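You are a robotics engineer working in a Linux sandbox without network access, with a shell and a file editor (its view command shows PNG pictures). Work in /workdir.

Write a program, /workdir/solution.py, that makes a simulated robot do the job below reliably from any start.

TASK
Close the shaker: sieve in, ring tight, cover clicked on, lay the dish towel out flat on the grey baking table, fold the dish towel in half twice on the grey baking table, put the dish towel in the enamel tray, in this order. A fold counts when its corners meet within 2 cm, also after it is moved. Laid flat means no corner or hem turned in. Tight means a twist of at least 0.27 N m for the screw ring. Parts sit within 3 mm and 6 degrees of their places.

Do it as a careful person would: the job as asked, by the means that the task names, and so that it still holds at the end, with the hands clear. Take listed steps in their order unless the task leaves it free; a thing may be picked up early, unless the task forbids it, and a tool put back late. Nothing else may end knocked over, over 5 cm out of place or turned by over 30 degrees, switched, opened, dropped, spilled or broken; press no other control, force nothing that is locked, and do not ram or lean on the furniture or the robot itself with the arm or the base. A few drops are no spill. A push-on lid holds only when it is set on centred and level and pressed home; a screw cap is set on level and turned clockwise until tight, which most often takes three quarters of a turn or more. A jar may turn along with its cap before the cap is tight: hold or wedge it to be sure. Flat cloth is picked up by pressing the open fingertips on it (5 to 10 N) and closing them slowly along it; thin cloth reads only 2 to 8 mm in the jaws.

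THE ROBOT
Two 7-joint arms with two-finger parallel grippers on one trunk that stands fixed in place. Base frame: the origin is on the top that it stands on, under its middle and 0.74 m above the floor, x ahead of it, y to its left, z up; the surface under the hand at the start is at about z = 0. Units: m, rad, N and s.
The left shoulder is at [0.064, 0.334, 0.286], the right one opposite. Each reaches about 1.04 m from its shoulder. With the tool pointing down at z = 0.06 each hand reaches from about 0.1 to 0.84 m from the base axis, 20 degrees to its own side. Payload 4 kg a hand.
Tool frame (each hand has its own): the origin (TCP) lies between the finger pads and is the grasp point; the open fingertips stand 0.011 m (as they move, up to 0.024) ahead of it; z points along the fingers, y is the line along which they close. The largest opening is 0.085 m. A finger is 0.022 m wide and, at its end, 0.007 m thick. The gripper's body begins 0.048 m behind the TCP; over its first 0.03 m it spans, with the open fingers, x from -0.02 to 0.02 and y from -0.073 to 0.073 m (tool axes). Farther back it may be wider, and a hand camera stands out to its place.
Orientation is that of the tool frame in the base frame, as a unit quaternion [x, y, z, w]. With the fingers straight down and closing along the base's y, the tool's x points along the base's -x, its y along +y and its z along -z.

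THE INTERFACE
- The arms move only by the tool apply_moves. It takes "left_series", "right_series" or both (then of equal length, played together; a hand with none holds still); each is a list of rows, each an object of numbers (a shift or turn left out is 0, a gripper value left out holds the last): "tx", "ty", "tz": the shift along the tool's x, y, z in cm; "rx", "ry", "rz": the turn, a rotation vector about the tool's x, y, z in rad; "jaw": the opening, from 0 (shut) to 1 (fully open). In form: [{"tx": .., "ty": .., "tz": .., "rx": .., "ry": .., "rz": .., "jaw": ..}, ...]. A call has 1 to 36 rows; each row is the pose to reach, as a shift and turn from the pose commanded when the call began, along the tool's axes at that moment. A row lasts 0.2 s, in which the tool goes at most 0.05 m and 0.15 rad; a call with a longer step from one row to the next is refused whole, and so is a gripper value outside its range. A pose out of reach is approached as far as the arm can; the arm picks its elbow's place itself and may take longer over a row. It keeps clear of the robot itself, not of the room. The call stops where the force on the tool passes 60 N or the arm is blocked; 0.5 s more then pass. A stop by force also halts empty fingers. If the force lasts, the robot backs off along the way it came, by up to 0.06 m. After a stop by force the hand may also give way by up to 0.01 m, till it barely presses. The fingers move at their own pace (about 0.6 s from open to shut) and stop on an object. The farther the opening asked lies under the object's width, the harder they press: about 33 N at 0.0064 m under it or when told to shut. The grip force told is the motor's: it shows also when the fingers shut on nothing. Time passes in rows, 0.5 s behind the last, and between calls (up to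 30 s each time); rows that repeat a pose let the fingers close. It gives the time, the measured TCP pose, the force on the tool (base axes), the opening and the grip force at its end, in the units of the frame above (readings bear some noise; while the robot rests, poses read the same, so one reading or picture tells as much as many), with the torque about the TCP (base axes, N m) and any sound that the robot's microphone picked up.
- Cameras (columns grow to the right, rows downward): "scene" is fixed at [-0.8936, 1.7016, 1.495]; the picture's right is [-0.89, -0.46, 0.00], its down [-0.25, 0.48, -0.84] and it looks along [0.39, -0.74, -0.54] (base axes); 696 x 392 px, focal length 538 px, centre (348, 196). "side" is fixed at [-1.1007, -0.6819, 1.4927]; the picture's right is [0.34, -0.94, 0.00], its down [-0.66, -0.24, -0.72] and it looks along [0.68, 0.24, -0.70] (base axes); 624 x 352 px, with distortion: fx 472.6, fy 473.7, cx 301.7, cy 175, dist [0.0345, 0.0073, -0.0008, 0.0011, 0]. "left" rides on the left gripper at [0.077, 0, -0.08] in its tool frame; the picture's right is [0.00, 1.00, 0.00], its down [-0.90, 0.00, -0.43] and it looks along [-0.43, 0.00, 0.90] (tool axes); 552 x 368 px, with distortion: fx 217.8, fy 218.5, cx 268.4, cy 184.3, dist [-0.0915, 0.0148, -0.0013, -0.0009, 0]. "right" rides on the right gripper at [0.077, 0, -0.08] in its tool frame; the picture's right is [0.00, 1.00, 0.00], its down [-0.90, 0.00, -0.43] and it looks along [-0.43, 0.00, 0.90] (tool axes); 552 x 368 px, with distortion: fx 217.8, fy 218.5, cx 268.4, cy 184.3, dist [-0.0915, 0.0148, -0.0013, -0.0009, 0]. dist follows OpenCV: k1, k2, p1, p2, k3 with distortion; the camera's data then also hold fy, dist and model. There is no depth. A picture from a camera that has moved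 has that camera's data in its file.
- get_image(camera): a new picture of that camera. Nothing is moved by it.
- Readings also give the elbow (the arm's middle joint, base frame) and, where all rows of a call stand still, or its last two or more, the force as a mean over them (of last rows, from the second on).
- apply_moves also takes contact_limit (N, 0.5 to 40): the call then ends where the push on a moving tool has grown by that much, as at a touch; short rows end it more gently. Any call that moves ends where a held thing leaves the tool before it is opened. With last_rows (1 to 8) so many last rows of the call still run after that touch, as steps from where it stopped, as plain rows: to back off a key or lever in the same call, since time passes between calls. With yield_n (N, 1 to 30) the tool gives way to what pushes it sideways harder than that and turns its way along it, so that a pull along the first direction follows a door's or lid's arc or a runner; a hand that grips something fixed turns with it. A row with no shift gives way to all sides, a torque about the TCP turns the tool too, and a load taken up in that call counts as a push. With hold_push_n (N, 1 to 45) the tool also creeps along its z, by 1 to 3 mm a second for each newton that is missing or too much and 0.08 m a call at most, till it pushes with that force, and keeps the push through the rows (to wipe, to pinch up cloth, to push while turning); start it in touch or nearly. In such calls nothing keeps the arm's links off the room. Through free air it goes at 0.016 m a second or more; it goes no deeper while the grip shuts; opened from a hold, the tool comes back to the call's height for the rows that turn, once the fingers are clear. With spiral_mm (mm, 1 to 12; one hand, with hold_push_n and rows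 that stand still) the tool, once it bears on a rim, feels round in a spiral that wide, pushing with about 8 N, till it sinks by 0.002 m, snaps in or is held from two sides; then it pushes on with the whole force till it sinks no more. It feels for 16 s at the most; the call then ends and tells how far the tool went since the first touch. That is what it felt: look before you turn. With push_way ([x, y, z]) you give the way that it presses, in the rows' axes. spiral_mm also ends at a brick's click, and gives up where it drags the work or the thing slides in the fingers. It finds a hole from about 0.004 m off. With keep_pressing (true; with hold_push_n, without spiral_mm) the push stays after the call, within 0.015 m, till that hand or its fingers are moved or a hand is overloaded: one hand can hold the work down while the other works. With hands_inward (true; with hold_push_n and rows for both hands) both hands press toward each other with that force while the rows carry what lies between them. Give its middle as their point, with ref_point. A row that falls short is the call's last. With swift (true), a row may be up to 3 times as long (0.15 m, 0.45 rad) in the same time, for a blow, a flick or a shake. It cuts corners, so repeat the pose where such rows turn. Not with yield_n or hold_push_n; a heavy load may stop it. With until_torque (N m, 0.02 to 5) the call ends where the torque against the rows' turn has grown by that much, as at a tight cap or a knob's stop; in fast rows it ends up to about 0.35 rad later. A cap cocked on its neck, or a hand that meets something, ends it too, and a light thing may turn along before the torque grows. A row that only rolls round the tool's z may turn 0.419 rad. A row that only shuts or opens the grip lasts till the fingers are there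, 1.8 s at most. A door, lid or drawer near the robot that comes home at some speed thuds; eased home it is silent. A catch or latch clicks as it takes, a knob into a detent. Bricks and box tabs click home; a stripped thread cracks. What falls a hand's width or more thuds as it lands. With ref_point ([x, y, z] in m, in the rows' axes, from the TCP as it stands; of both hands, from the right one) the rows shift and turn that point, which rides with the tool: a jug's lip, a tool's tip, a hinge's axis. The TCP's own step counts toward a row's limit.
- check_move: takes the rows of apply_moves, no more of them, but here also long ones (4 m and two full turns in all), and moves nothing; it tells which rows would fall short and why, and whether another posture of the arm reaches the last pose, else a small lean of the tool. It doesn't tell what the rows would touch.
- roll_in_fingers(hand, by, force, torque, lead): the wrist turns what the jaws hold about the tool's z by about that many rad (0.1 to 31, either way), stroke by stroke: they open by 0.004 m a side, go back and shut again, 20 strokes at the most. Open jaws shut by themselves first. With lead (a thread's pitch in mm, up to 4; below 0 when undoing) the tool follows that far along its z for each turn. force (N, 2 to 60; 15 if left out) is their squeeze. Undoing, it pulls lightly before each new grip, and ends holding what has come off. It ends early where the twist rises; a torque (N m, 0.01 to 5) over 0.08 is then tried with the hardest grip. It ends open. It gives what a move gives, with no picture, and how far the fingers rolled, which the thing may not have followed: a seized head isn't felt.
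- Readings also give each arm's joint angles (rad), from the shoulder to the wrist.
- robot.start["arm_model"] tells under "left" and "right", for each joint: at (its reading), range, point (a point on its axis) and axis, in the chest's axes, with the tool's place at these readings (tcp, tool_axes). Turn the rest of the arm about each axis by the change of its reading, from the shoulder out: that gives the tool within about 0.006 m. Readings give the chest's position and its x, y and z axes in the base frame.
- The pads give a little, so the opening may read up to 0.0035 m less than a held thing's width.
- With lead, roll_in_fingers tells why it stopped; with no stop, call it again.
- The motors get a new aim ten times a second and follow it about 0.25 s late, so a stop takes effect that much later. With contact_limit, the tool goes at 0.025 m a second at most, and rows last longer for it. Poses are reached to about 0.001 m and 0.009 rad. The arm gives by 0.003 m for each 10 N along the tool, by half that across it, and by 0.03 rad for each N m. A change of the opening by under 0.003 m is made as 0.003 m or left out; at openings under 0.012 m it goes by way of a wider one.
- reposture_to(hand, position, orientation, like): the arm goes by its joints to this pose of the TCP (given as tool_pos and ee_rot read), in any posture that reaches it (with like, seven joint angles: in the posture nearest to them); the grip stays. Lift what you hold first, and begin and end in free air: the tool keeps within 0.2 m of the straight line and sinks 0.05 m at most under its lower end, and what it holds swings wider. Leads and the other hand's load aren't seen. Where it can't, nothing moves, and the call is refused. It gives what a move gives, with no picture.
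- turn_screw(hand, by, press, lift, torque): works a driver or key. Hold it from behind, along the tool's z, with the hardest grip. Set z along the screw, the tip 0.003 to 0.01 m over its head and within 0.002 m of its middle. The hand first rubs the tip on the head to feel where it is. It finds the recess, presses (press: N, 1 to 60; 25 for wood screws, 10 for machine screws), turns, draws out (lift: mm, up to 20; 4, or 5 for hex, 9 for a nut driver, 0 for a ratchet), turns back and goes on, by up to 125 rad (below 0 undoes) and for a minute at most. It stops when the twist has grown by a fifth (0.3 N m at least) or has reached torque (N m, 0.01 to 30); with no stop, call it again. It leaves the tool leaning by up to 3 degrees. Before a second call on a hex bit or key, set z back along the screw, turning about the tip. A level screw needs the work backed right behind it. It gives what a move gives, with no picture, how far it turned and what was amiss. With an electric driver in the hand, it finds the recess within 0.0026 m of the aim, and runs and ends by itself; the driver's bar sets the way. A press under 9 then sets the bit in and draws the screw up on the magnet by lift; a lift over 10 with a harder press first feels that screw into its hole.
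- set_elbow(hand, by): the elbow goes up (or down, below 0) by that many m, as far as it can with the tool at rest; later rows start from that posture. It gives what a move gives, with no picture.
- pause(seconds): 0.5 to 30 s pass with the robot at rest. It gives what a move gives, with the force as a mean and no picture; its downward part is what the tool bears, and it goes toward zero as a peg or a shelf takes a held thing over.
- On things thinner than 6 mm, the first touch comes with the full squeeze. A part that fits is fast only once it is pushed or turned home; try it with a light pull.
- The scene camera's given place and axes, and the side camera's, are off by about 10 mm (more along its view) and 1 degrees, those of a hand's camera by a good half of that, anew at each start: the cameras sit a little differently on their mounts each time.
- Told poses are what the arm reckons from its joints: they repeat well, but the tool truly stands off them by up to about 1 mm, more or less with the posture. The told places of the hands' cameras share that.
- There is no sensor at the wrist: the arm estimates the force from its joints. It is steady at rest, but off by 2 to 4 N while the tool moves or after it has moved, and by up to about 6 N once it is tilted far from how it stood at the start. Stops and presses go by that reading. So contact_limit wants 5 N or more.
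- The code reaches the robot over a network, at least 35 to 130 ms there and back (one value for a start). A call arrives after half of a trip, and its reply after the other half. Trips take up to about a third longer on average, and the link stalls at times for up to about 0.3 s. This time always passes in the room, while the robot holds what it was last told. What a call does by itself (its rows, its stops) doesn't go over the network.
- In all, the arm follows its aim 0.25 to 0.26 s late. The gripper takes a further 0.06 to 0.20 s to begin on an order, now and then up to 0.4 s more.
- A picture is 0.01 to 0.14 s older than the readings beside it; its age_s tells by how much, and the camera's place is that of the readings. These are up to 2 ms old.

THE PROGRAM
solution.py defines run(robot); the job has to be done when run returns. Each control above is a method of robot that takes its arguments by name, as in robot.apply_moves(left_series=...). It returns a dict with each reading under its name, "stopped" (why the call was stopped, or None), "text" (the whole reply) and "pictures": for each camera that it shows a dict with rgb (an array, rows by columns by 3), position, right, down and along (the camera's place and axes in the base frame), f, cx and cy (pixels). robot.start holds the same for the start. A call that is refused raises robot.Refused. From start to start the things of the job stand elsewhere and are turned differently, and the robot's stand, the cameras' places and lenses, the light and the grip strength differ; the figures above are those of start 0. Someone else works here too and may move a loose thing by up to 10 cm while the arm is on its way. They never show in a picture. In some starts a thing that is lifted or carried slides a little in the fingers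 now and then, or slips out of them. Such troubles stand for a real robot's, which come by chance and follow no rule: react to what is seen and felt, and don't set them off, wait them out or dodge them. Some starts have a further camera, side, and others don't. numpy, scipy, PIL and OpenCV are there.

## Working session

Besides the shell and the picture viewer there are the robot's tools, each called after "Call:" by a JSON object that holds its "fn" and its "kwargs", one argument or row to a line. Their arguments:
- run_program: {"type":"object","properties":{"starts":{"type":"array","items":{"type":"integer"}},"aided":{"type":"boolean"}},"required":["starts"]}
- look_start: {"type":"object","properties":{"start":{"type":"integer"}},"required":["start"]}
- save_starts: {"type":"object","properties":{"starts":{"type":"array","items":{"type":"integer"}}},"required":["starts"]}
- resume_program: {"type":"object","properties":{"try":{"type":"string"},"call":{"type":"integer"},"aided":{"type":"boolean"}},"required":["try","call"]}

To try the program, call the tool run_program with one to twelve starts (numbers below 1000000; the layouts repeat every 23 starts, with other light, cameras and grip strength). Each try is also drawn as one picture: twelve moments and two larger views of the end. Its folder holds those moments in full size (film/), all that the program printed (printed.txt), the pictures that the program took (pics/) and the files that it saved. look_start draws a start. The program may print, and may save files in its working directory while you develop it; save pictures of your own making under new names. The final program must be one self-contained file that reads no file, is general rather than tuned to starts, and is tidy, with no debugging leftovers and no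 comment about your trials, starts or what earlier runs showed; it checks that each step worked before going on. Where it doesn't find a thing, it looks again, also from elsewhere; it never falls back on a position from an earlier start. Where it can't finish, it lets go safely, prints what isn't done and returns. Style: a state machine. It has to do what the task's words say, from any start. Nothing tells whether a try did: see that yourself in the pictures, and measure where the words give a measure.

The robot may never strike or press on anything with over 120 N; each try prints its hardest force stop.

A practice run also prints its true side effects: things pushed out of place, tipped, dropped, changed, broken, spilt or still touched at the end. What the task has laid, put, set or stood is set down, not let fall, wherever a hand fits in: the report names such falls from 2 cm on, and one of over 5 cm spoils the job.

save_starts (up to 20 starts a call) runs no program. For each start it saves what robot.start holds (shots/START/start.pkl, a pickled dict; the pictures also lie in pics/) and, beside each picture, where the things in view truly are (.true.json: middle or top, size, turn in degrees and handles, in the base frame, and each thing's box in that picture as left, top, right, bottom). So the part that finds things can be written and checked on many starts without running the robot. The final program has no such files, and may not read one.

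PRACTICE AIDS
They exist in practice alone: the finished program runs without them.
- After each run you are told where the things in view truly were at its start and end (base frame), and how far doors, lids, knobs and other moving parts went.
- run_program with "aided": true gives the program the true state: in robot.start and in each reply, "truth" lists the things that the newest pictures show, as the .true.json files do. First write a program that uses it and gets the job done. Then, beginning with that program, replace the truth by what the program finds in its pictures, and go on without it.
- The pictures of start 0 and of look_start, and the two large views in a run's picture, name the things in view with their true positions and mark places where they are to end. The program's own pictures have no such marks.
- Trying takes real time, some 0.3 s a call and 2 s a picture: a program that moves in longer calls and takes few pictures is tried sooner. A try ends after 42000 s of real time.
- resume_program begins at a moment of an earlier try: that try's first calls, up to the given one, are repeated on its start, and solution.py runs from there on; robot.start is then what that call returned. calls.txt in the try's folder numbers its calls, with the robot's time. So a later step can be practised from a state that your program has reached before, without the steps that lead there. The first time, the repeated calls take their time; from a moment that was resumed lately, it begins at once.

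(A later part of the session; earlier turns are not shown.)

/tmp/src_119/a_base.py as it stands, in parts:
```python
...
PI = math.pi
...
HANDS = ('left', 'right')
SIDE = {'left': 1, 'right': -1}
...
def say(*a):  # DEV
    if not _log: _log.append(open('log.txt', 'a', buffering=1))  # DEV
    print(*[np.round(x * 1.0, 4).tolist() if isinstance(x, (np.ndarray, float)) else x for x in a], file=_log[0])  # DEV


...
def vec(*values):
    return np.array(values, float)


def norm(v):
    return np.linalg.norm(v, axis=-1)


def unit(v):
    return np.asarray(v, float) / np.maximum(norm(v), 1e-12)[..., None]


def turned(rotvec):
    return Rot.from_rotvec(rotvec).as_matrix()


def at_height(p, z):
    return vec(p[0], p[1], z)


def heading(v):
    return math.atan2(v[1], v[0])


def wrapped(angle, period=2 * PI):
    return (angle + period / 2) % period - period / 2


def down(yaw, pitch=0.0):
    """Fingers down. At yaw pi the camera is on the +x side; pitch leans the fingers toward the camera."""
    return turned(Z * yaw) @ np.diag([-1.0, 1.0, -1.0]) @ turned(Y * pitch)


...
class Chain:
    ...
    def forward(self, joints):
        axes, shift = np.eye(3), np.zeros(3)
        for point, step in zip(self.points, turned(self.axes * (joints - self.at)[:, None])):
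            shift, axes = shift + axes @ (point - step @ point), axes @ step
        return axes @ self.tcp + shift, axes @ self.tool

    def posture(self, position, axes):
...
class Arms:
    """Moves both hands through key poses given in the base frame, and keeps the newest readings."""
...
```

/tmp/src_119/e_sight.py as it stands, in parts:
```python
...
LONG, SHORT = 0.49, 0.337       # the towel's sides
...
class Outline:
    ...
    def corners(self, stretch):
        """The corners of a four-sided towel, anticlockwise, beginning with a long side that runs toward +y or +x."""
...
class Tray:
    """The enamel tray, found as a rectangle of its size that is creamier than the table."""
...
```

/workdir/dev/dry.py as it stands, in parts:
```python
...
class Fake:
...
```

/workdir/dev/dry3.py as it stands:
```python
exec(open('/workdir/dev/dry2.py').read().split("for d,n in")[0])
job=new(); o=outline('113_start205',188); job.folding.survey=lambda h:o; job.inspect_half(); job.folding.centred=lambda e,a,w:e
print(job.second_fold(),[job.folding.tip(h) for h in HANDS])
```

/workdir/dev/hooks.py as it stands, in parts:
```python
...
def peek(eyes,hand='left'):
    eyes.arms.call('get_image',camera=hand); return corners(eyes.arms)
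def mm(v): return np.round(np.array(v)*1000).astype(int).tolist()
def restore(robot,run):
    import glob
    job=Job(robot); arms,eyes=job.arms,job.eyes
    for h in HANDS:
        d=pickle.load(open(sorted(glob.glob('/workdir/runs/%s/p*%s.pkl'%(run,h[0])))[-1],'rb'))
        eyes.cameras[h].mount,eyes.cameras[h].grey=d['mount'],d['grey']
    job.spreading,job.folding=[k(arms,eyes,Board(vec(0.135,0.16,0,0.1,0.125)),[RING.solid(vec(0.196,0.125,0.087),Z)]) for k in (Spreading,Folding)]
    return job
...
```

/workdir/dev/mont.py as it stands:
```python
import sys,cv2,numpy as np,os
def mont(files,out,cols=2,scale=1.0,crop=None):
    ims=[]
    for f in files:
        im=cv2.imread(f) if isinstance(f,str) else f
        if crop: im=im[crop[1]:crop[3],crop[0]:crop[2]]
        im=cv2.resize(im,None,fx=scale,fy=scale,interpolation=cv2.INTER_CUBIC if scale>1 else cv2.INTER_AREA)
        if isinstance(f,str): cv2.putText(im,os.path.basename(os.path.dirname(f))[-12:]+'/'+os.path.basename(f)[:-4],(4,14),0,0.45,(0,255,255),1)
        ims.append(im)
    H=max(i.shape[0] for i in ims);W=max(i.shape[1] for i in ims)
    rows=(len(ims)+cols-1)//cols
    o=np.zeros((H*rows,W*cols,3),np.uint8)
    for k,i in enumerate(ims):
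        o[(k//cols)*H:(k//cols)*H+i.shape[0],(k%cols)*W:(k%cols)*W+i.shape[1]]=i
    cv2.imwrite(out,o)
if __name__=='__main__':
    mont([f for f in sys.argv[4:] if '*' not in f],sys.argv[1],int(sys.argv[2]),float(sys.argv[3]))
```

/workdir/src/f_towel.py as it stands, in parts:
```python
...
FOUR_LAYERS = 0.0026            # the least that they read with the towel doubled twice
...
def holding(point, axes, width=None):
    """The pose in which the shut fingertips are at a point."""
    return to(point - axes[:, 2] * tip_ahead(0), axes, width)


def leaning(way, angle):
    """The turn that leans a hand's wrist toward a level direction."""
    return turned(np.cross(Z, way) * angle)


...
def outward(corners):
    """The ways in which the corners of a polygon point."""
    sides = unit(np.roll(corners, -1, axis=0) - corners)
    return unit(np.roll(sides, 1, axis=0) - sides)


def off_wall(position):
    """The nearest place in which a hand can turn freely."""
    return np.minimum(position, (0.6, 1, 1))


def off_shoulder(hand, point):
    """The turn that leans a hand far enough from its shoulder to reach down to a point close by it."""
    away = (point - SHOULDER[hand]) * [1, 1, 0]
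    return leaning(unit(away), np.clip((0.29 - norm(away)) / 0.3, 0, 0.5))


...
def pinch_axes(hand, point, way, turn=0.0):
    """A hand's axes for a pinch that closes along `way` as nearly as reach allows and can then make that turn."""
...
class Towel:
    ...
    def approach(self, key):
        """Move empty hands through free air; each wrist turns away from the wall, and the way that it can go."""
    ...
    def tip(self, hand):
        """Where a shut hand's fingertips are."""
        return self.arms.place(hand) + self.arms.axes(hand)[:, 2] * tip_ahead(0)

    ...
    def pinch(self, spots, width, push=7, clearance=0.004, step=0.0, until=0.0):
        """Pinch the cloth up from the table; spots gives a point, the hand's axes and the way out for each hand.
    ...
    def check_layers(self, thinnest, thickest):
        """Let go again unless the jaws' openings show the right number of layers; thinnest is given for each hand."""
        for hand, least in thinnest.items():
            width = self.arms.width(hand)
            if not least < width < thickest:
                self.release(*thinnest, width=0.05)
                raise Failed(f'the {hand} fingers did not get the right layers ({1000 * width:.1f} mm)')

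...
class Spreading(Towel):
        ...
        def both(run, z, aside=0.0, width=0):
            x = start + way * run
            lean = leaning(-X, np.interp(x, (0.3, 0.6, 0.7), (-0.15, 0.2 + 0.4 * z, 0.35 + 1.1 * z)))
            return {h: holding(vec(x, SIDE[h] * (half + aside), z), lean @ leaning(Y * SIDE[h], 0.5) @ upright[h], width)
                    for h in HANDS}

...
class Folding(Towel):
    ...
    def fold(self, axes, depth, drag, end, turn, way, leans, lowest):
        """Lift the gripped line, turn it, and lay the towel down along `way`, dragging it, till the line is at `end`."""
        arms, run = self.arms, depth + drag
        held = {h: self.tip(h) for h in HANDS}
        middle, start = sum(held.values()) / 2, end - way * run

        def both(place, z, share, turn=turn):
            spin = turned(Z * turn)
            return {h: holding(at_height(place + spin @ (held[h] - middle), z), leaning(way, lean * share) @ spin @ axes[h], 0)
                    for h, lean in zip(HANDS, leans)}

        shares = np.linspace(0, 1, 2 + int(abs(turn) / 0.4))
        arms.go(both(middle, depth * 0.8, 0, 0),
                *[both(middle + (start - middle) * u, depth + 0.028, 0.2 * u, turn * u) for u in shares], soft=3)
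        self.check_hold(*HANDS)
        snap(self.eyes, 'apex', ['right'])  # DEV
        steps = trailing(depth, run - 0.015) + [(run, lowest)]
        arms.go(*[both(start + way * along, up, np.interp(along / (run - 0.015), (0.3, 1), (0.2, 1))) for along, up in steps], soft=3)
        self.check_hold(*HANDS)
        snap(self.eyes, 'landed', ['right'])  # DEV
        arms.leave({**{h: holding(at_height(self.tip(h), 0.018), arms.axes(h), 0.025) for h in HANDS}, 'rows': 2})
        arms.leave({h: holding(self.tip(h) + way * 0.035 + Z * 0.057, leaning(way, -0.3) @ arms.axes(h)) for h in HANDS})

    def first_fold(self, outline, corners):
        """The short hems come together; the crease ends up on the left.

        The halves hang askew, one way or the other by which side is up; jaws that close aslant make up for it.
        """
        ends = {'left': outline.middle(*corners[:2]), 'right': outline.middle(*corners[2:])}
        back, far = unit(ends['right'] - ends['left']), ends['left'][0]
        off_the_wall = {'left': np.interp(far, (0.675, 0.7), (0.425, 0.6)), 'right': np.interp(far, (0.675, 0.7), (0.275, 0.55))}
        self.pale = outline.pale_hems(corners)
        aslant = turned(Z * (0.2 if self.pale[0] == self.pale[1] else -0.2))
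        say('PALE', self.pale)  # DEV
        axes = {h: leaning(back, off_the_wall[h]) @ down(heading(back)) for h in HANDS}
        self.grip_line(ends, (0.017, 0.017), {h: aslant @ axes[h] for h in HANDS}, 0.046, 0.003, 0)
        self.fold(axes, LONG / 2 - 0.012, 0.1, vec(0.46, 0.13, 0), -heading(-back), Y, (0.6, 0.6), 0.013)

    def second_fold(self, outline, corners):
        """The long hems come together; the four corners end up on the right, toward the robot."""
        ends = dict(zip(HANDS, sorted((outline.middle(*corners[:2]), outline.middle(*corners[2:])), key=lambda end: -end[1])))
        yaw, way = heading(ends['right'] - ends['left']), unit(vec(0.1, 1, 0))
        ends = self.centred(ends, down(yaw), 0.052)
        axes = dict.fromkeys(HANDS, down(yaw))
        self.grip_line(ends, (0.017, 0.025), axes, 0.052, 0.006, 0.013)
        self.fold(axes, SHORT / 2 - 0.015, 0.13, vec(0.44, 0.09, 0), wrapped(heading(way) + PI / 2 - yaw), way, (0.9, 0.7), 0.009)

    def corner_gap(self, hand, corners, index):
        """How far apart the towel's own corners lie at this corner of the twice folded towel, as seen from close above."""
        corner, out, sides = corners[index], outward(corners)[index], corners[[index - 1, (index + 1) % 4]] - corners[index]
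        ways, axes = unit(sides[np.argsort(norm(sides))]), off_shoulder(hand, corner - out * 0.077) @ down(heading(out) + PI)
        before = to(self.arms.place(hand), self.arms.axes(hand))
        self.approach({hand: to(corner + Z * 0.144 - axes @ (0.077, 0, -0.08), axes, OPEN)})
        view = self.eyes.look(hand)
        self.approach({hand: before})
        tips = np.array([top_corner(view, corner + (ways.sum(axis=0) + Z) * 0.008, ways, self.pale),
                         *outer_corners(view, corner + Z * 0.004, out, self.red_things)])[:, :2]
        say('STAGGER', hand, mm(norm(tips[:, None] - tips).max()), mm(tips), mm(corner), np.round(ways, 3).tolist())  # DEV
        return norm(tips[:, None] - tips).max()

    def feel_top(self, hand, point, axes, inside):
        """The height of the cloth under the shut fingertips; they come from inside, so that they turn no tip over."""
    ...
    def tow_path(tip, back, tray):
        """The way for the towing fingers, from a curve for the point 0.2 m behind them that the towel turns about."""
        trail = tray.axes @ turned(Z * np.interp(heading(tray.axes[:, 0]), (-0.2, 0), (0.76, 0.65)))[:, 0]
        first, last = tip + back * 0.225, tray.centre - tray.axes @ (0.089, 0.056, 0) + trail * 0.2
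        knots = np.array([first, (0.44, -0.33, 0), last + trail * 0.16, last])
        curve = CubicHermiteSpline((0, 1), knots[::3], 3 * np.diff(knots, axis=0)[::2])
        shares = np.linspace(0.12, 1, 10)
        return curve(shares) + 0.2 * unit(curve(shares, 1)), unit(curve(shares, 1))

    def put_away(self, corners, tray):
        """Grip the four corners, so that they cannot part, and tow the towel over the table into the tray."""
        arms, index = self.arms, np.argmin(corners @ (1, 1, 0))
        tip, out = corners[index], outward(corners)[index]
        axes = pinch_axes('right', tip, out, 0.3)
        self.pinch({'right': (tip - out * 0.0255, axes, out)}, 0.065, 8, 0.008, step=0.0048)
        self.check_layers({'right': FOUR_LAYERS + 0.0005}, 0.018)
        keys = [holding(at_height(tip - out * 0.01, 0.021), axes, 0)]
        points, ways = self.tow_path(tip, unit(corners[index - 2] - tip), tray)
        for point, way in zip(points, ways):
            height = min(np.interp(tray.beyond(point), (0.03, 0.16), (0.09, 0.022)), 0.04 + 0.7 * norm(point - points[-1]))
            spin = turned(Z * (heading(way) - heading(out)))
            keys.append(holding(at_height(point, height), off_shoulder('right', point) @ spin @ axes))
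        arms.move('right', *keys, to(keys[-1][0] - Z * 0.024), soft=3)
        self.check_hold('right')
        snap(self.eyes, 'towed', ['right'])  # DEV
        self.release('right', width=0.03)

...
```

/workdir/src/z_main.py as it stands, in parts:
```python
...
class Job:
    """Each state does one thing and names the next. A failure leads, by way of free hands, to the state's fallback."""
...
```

View /tmp/m.png

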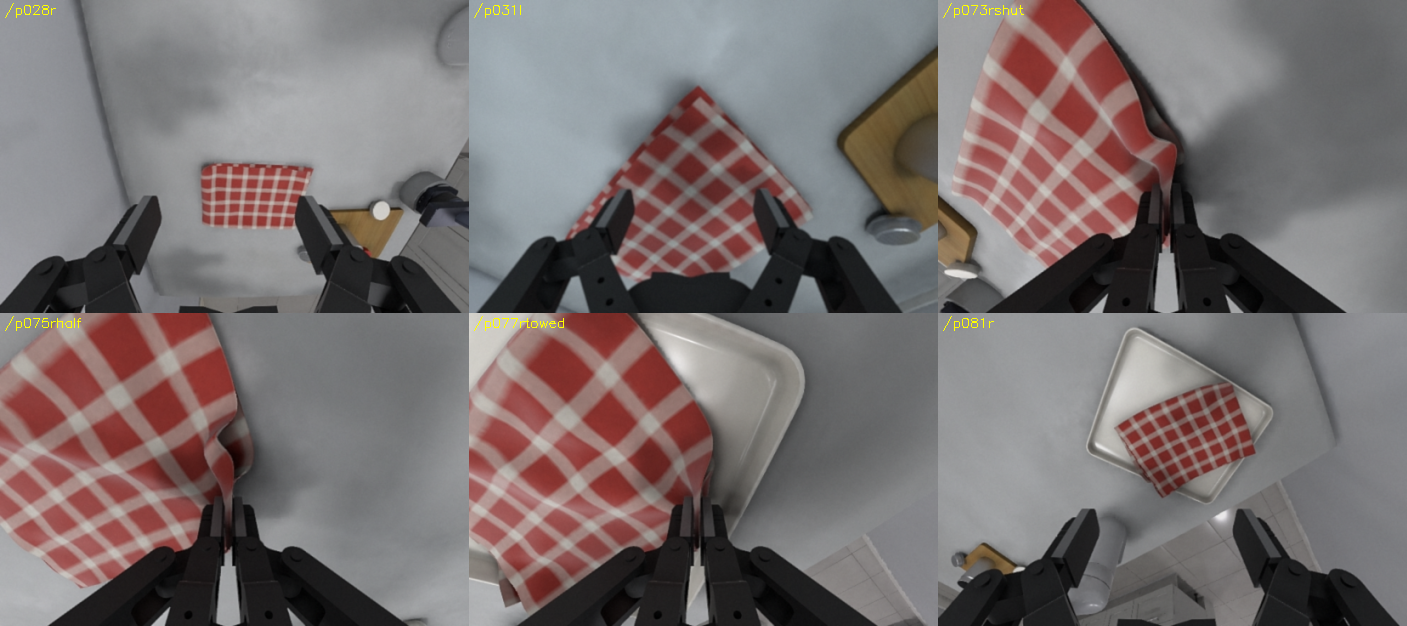

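```bash
cd /workdir; cat > /tmp/k.py <<'E'
exec(open('/workdir/dev/dry.py').read().split("job=Job(Fake())")[0])
arms=Arms(Fake()); print(np.round(arms.chain['right'].range,2).tolist())
def ok(h,p,a):
    ch=arms.chain[h]; q=ch.posture(p,a); P,R=ch.forward(q); e=norm(P-p)*1000; r=Rot.from_matrix(R.T@a).magnitude()
    return '%s e%.0f/%.2f q%s'%(h[0],e,r,np.round(q,1).tolist())
way=unit(vec(0.1,1,0)); ax=down(heading(way)+PI/2); line=np.cross(way,Z)
for along,z,lean in((0,.18,1.0),(0,.18,1.2),(0,.18,1.4),(.06,.145,1.2),(.06,.145,1.4),(.12,.11,1.0),(.12,.11,1.2),(.12,.11,1.4),(.2,.05,1.0),(.2,.05,1.2),(.283,.009,.7),(.283,.009,.9)):
    m=vec(0.44,0.09,0)-way*(0.283-along)
    print(along,z,lean,*[ok(h,*holding(at_height(m+line*0.1*SIDE[h],z),leaning(way,lean)@ax)[:2]) for h in HANDS])
print(ok('right',vec(0.32,-0.04,0.025),down(math.radians(85))))
E
python3 /tmp/k.py
```

```text
[[-3.05, 3.05], [-2.2, 2.2], [-3.05, 3.05], [0.03, 2.53], [-3.05, 3.05], [-2.04, 2.04], [-3.05, 3.05]]
0 0.18 1.0 l e0/0.00 q[0.5, 0.8, -0.0, 1.5, -1.3, 0.9, 0.5] r e0/0.00 q[1.0, 0.8, 0.0, 1.6, 0.4, 1.7, -1.2]
0 0.18 1.2 l e0/0.00 q[0.4, 0.9, -0.0, 1.5, -1.6, 1.1, 0.8] r e0/0.00 q[1.0, 0.9, 0.0, 1.5, 0.4, 1.8, -1.3]
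0 0.18 1.4 l e0/0.00 q[0.4, 1.0, -0.0, 1.6, -1.7, 1.2, 1.0] r e0/0.00 q[1.0, 1.1, 0.0, 1.4, 0.5, 2.0, -1.3]
0.06 0.145 1.2 l e0/0.00 q[0.3, 1.0, -0.0, 1.6, -1.5, 1.1, 0.9] r e0/0.00 q[1.1, 1.1, 0.0, 1.3, 0.4, 1.9, -1.3]
0.06 0.145 1.4 l e0/0.00 q[0.3, 1.1, -0.0, 1.6, -1.6, 1.3, 1.1] r e0/0.00 q[1.3, 1.3, 0.5, 1.2, 0.2, 2.0, -1.0]
0.12 0.11 1.0 l e0/0.00 q[0.2, 0.9, -0.0, 1.6, -1.3, 1.0, 0.8] r e0/0.00 q[1.1, 1.1, 0.0, 1.1, 0.3, 1.9, -1.2]
0.12 0.11 1.2 l e0/0.00 q[0.2, 1.0, -0.0, 1.6, -1.5, 1.2, 1.0] r e0/0.00 q[1.3, 1.3, 0.5, 1.0, 0.1, 2.0, -0.9]
0.12 0.11 1.4 l e0/0.00 q[0.1, 1.2, -0.0, 1.6, -1.6, 1.4, 1.2] r e22/0.07 q[1.4, 1.4, 0.8, 1.0, 0.0, 2.0, -0.8]
0.2 0.05 1.0 l e0/0.00 q[0.1, 1.0, -0.0, 1.7, -1.3, 1.0, 1.0] r e4/0.01 q[1.3, 1.4, 0.4, 0.7, 0.0, 2.0, -1.0]
0.2 0.05 1.2 l e0/0.00 q[0.0, 1.1, -0.0, 1.6, -1.4, 1.2, 1.2] r e30/0.11 q[1.3, 1.4, 0.5, 0.8, 0.0, 2.0, -1.0]
0.283 0.009 0.7 l e0/0.00 q[0.0, 0.9, -0.0, 1.7, -1.0, 0.8, 0.8] r e0/0.00 q[1.1, 1.4, 0.0, 0.5, 0.2, 1.9, -1.2]
0.283 0.009 0.9 l e0/0.00 q[-0.0, 1.0, -0.0, 1.6, -1.1, 1.0, 1.0] r e23/0.08 q[1.2, 1.5, 0.3, 0.5, 0.0, 2.0, -1.1]
r e0/0.00 q[0.9, 0.7, 0.0, 2.1, -0.0, 0.4, -2.5]
```

```bash
cd /workdir; python3 - <<'E'
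p='src/f_towel.py'; s=open(p).read()
def rep(a,b):
    global s
    assert s.count(a)==1,(a,s.count(a)); s=s.replace(a,b)
rep('''        """Lift the gripped line, turn it, and lay the towel down along `way`, dragging it, till the line is at `end`."""''',
'''        """Lift the gripped line, turn it, and lay the towel down along `way`, dragging it, till the line is at `end`.

        The hands lean ahead by the first of `leans` as the hems touch down, and by the second in the end.
        """''')
rep("def both(place, z, share, turn=turn):","def both(place, z, lean, turn=turn):")
rep("""leaning(way, lean * share) @ spin @ axes[h], 0)
                    for h, lean in zip(HANDS, leans)}""","""leaning(way, lean) @ spin @ axes[h], 0) for h in HANDS}""")
rep("depth + 0.028, 0.2 * u, turn * u)","depth + 0.028, leans[0] * u, turn * u)")
rep("(0.3, 1), (0.2, 1)))","(0.3, 1), leans))")
rep("Y, (0.6, 0.6), 0.013)","Y, (0.12, 0.6), 0.013)")
rep("self.fold(axes, SHORT / 2 - 0.015, 0.13, vec(0.44, 0.09, 0), wrapped(heading(way) + PI / 2 - yaw), way, (0.9, 0.7), 0.009)",
    "self.fold(axes, SHORT / 2 - 0.02, 0.13, vec(0.44, 0.04, 0), wrapped(heading(way) + PI / 2 - yaw), way, (1.3, 0.8), 0.009)")
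rep("""        tip, out = corners[index], outward(corners)[index]
        axes = pinch_axes('right', tip, out, 0.3)
        self.pinch({'right': (tip - out * 0.0255, axes, out)}, 0.065, 8, 0.008, step=0.0048)
        self.check_layers({'right': FOUR_LAYERS + 0.0005}, 0.018)
        keys = [holding(at_height(tip - out * 0.01, 0.021), axes, 0)]
        points, ways = self.tow_path(tip, unit(corners[index - 2] - tip), tray)
""","""        out, (across, along) = outward(corners)[index], inward_ways(corners, index)
        axes = down(heading(across))
        self.pinch({'right': (corners[index] + along * 0.02 + across * 0.024, axes, -along)}, 0.056, 8, 0.008, step=0.0044)
        self.check_layers({'right': FOUR_LAYERS}, 0.018)
        keys = [holding(at_height(self.tip('right') + out * 0.015, 0.021), axes, 0)]
        points, ways = self.tow_path(self.tip('right') + out * 0.025, -out, tray)
""")
rep("(0.089, 0.056, 0)","(0.08, 0.06, 0)")
rep("(0.76, 0.65)","(0.86, 0.75)")
rep("first, last = tip + back * 0.225,","first, last = at_height(tip + back * 0.225, 0),")
rep("""def off_wall(position):""",'''def inward_ways(corners, index):
    """The ways from a rectangle's corner along its short side and along its long one."""
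    sides = corners[[index - 1, (index + 1) % 4]] - corners[index]
    return unit(sides[np.argsort(norm(sides))])


def off_wall(position):''')
rep("""        corner, out, sides = corners[index], outward(corners)[index], corners[[index - 1, (index + 1) % 4]] - corners[index]
        ways, axes = unit(sides[np.argsort(norm(sides))]), off_shoulder(hand, corner - out * 0.077) @ down(heading(out) + PI)
""","""        corner, out, ways = corners[index], outward(corners)[index], inward_ways(corners, index)
        axes = off_shoulder(hand, corner - out * 0.077) @ down(heading(out) + PI)
""")
open(p,'w').write(s)
E
cat > dev/t.py <<'E'
def run(robot):
    job=restore(robot,'113_start205'); job.folding.pale=np.array([False,True]); job.stop=('put away','inspect','untangle')
    job.states['inspect quarter']=job.states['inspect quarter']._replace(on_failure='put away')
    job.run('inspect half'); f=job.folding; arms=job.arms
    c=corners(arms); q=job.corners; i=np.argmin(q@(1,1,0)); wy,wx=inward_ways(q,i); wy=np.cross(Z,wx)
    o=wx*(c@wx).min()+wy*(c@wy).min(); axes=down(heading(-wx)); m=(c@wy).max()-(c@wy).min()
    f.approach({'left':f.ASIDE['left']})
    for a,b in((20,-20),(20,m*1000-3),(20,m*1000+3)):
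        top=f.feel_top('right',o+wx*(a-11)/1000+wy*(b-7)/1000,axes,unit(wx+wy)); c=peek(job.eyes,'right')
        say('PROBE',a,b,'at',mm([(top-o)@wx+.011,(top-o)@wy+.007]),'z %.1f'%(top[2]*1000),'corners',mm(np.c_[(c-o)@wx,(c-o)@wy,c[:,2]]))
    job.stop=('take out','inspect','untangle','find tray'); job.run('put away')
E
python3 dev/build.py dev/t.py; python3 dev/lint.py | tail -3; cat >> dev/dry3.py <<'E'
class T: centre=vec(0.18,-0.64,0); axes=turned(Z*0.49); HALF=Tray.HALF; beyond=Tray.beyond
job.folding.put_away(np.array([[296,-115,0],[540,-134,0],[553,40,0],[320,66,0]])/1000,T()); print(job.folding.tip('right'))
E
python3 dev/dry3.py
```

```text
CALL 2155 cv2.line(im, (int(q[1]), int(q[0])), (int(r[1]), int(r[0])), (255, 255, 255) if tip.angle < 1.9 else (0, 0, 0)
unused: ['setup']
find tray [array([0.54391016, 0.06478355, 0.075     ]), array([0.3430551 , 0.08486906, 0.075     ])]
[ 0.13765092 -0.73059004  0.076     ]
```

Call:
{"fn": "resume_program", "kwargs": {
  "try": "113_start205",
  "call": 185,
  "aided": true
}}

```text
start 205: the program ran to its end; ended at 399 s after 63 calls; force stops 0; side effects: none; picture: runs/122_start205/film.png
truly, at the start (base frame, m): sieve top middle [0.265, 0.21, 0.018], turned 12.0 degrees; screw ring middle [0.094, 0.227, 0.02], turned -133.0 degrees; dust cover middle [0.1, 0.054, 0.016], turned -85.0 degrees; dish towel middle [0.18, -0.188, 0.027], its own corners [[0.28, -0.267, 0.001], [0.147, -0.192, 0.001], [0.008, -0.181, 0.008], [0.27, -0.231, 0.032]], 16% lying open; grey baking table top [0.33, -0.23, 0.0], turned 90.0 degrees; towel tray top [0.182, -0.64, 0.004], turned -63.0 degrees; enamel tray middle [0.182, -0.64, 0.014], turned -63.0 degrees
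truly, at the end (base frame, m): sieve top middle [0.265, 0.21, 0.018], turned 12.0 degrees; screw ring middle [0.094, 0.227, 0.02], turned -133.0 degrees; dust cover middle [0.1, 0.054, 0.016], turned -85.0 degrees; dish towel middle [0.155, -0.638, 0.009], its own corners [[0.096, -0.746, 0.005], [0.099, -0.764, 0.005], [0.108, -0.774, 0.012], [0.102, -0.755, 0.015]], 26% lying open; grey baking table top [0.33, -0.23, 0.0], turned 90.0 degrees; towel tray top [0.182, -0.64, 0.004], turned -63.0 degrees; enamel tray middle [0.182, -0.64, 0.014], turned -63.0 degrees
truly, parts that move: pink mailer left back ear turns from 90 (shut) to 0 (open) degrees: 0 at the start, 0 to 0 on the way, 0 at the end; pink mailer left lid wing turns from 90 (shut) to 0 (open) degrees: 0 at the start, 0 to 0 on the way, 0 at the end; pink mailer back wall turns from 90 (shut) to 0 (open) degrees: -0 at the start, -0 to -0 on the way, -0 at the end; pink mailer left outer wall turns from 90 (shut) to 0 (open) degrees: 0 at the start, 0 to 0 on the way, 0 at the end; pink mailer lid turns from 90 (shut) to 0 (open) degrees: -0 at the start, -0 to -0 on the way, -0 at the end; pink mailer left inner wall turns from 90 (shut) to 0 (open) degrees: 0 at the start, 0 to 0 on the way, 0 at the end; pink mailer tuck flap turns from 90 (shut) to 0 (open) degrees: -0 at the start, -0 to -0 on the way, -0 at the end; pink mailer left front ear turns from 90 (shut) to 0 (open) degrees: -0 at the start, -0 to -0 on the way, -0 at the end
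inspect tray, at 398 s: the corners lie 19 mm apart
```

```bash
cd /workdir; cut -c1-200 runs/122_start205/log.txt | grep -E "GAPS|PROBE|STAG|FAIL|RECT|INSIDE|w0.00[1-9]"; cd runs/122_start205; python3 ../../dev/mont.py /tmp/m.png 3 0.85 $(ls p*.png | grep -v map | tail -12)
```

```text
GAPS survey (285 -96 16) (286 -86 16) (623 -100 3) (621 -102 3) 01:10 32:2 03:336 12:337 02:338 13:335 0.52
RECT [[278, -96], [623, -101], [625, 142], [282, 141]] sides [345, 243, 343, 237] bulge 8 skew 1 blunt [9, 2, 3, 1]
GAPS shut (308 -98 13) (307 -93 12) (607 -101 1) (604 -101 3) 01:5 32:3 03:296 12:300 02:299 13:297 0.45
14 apply t=318.0(4) l [0.4557, 0.1241, 0.0327] F[-1.2, -2.8, -0.6] w0.0033 g11 r [0.4568, -0.0768, 0.0337] F[-0.4, -0.2, -1.4] w0.0036 g39
15 apply t=319.7(8) l [0.4567, 0.1239, 0.0353] F[-1.7, -3.2, -0.3] w0.0033 g12 r [0.4569, -0.0763, 0.0366] F[-1.6, 0.8, 0.1] w0.0036 g38
GAPS closed (308 -98 12) (307 -94 11) (608 -99 1) (606 -99 3) 01:4 32:2 03:298 12:301 02:300 13:299 0.45
18 apply t=325.8(30) l [0.5144, -0.2227, 0.1832] F[-1.3, -1.7, 0.2] w0.0026 g11 r [0.3158, -0.2047, 0.183] F[1.9, 1.9, 0.1] w0.0036 g38
GAPS apex (294 -231 24) (296 -231 22) (293 -261 22) (293 -264 41) 01:2 32:19 03:37 12:30 02:30 13:38 0.08
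20 apply t=329.1(17) l [0.5415, 0.0475, 0.0274] F[-0.6, -4.6, 6.1] w0.0033 g12 r [0.3417, 0.0659, 0.0283] F[0.0, -2.8, 6.0] w0.0036 g38
GAPS landed (302 -91 1) (303 -110 2) (307 -113 15) (305 -97 11) 01:19 32:16 03:12 12:13 02:26 13:15 0.26
GAPS survey (302 -91 1) (303 -111 2) (307 -114 15) (305 -98 11) 01:20 32:16 03:12 12:13 02:27 13:15 0.27
RECT [[304, -118], [549, -128], [558, 46], [318, 59]] sides [245, 174, 240, 178] bulge 6 skew 5 blunt [6, 9, 5, 6]
STAGGER left 16 [[306, -98], [306, -110], [311, -114]] [304, -118, 0] [[0.081, 0.997, 0.0], [0.999, -0.041, 0.0]]
PROBE 20 -20 at [21, -20] z 2.2 corners [[0, 23, 1], [2, 3, 2], [6, 0, 15], [3, 16, 11]]
PROBE 20 19.7746 at [21, 20] z 4.0 corners [[-1, 22, 1], [1, 3, 3], [5, -1, 11], [3, 15, 7]]
PROBE 20 25.7746 at [21, 26] z 4.1 corners [[-1, 22, 1], [1, 3, 3], [5, -1, 10], [2, 15, 7]]
52 apply t=380.3(12) r [0.3229, -0.0929, 0.0271] F[0.7, 2.5, 9.2] w0.0083 g23
GAPS shut (326 -84 2) (322 -102 1) (319 -110 23) (323 -82 19) 01:18 32:28 03:17 12:23 02:34 13:26 0.25
54 apply t=386.6(38) r [0.1363, -0.7353, 0.0422] F[-1.3, 1.9, 10.9] w0.0043 g38
GAPS towed (132 -729 12) (128 -740 8) (143 -752 39) (130 -724 38) 01:12 32:30 03:26 12:36 02:37 13:34 0.24
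GAPS survey (96 -746 5) (99 -764 5) (108 -774 12) (102 -755 15) 01:18 32:20 03:14 12:15 02:31 13:13 0.26
INSIDE -0.017
RECT [[106, -775], [300, -639], [207, -497], [13, -628]] sides [238, 171, 234, 174] bulge 12 skew 8 blunt [5, 0, 2, 3]
STAGGER right 19 [[93, -760], [107, -773], [107, -773]] [106, -775, 0] [[-0.533, 0.846, 0.0], [0.819, 0.574, 0.0]]
FAILED inspect tray the corners lie 19 mm apart
```

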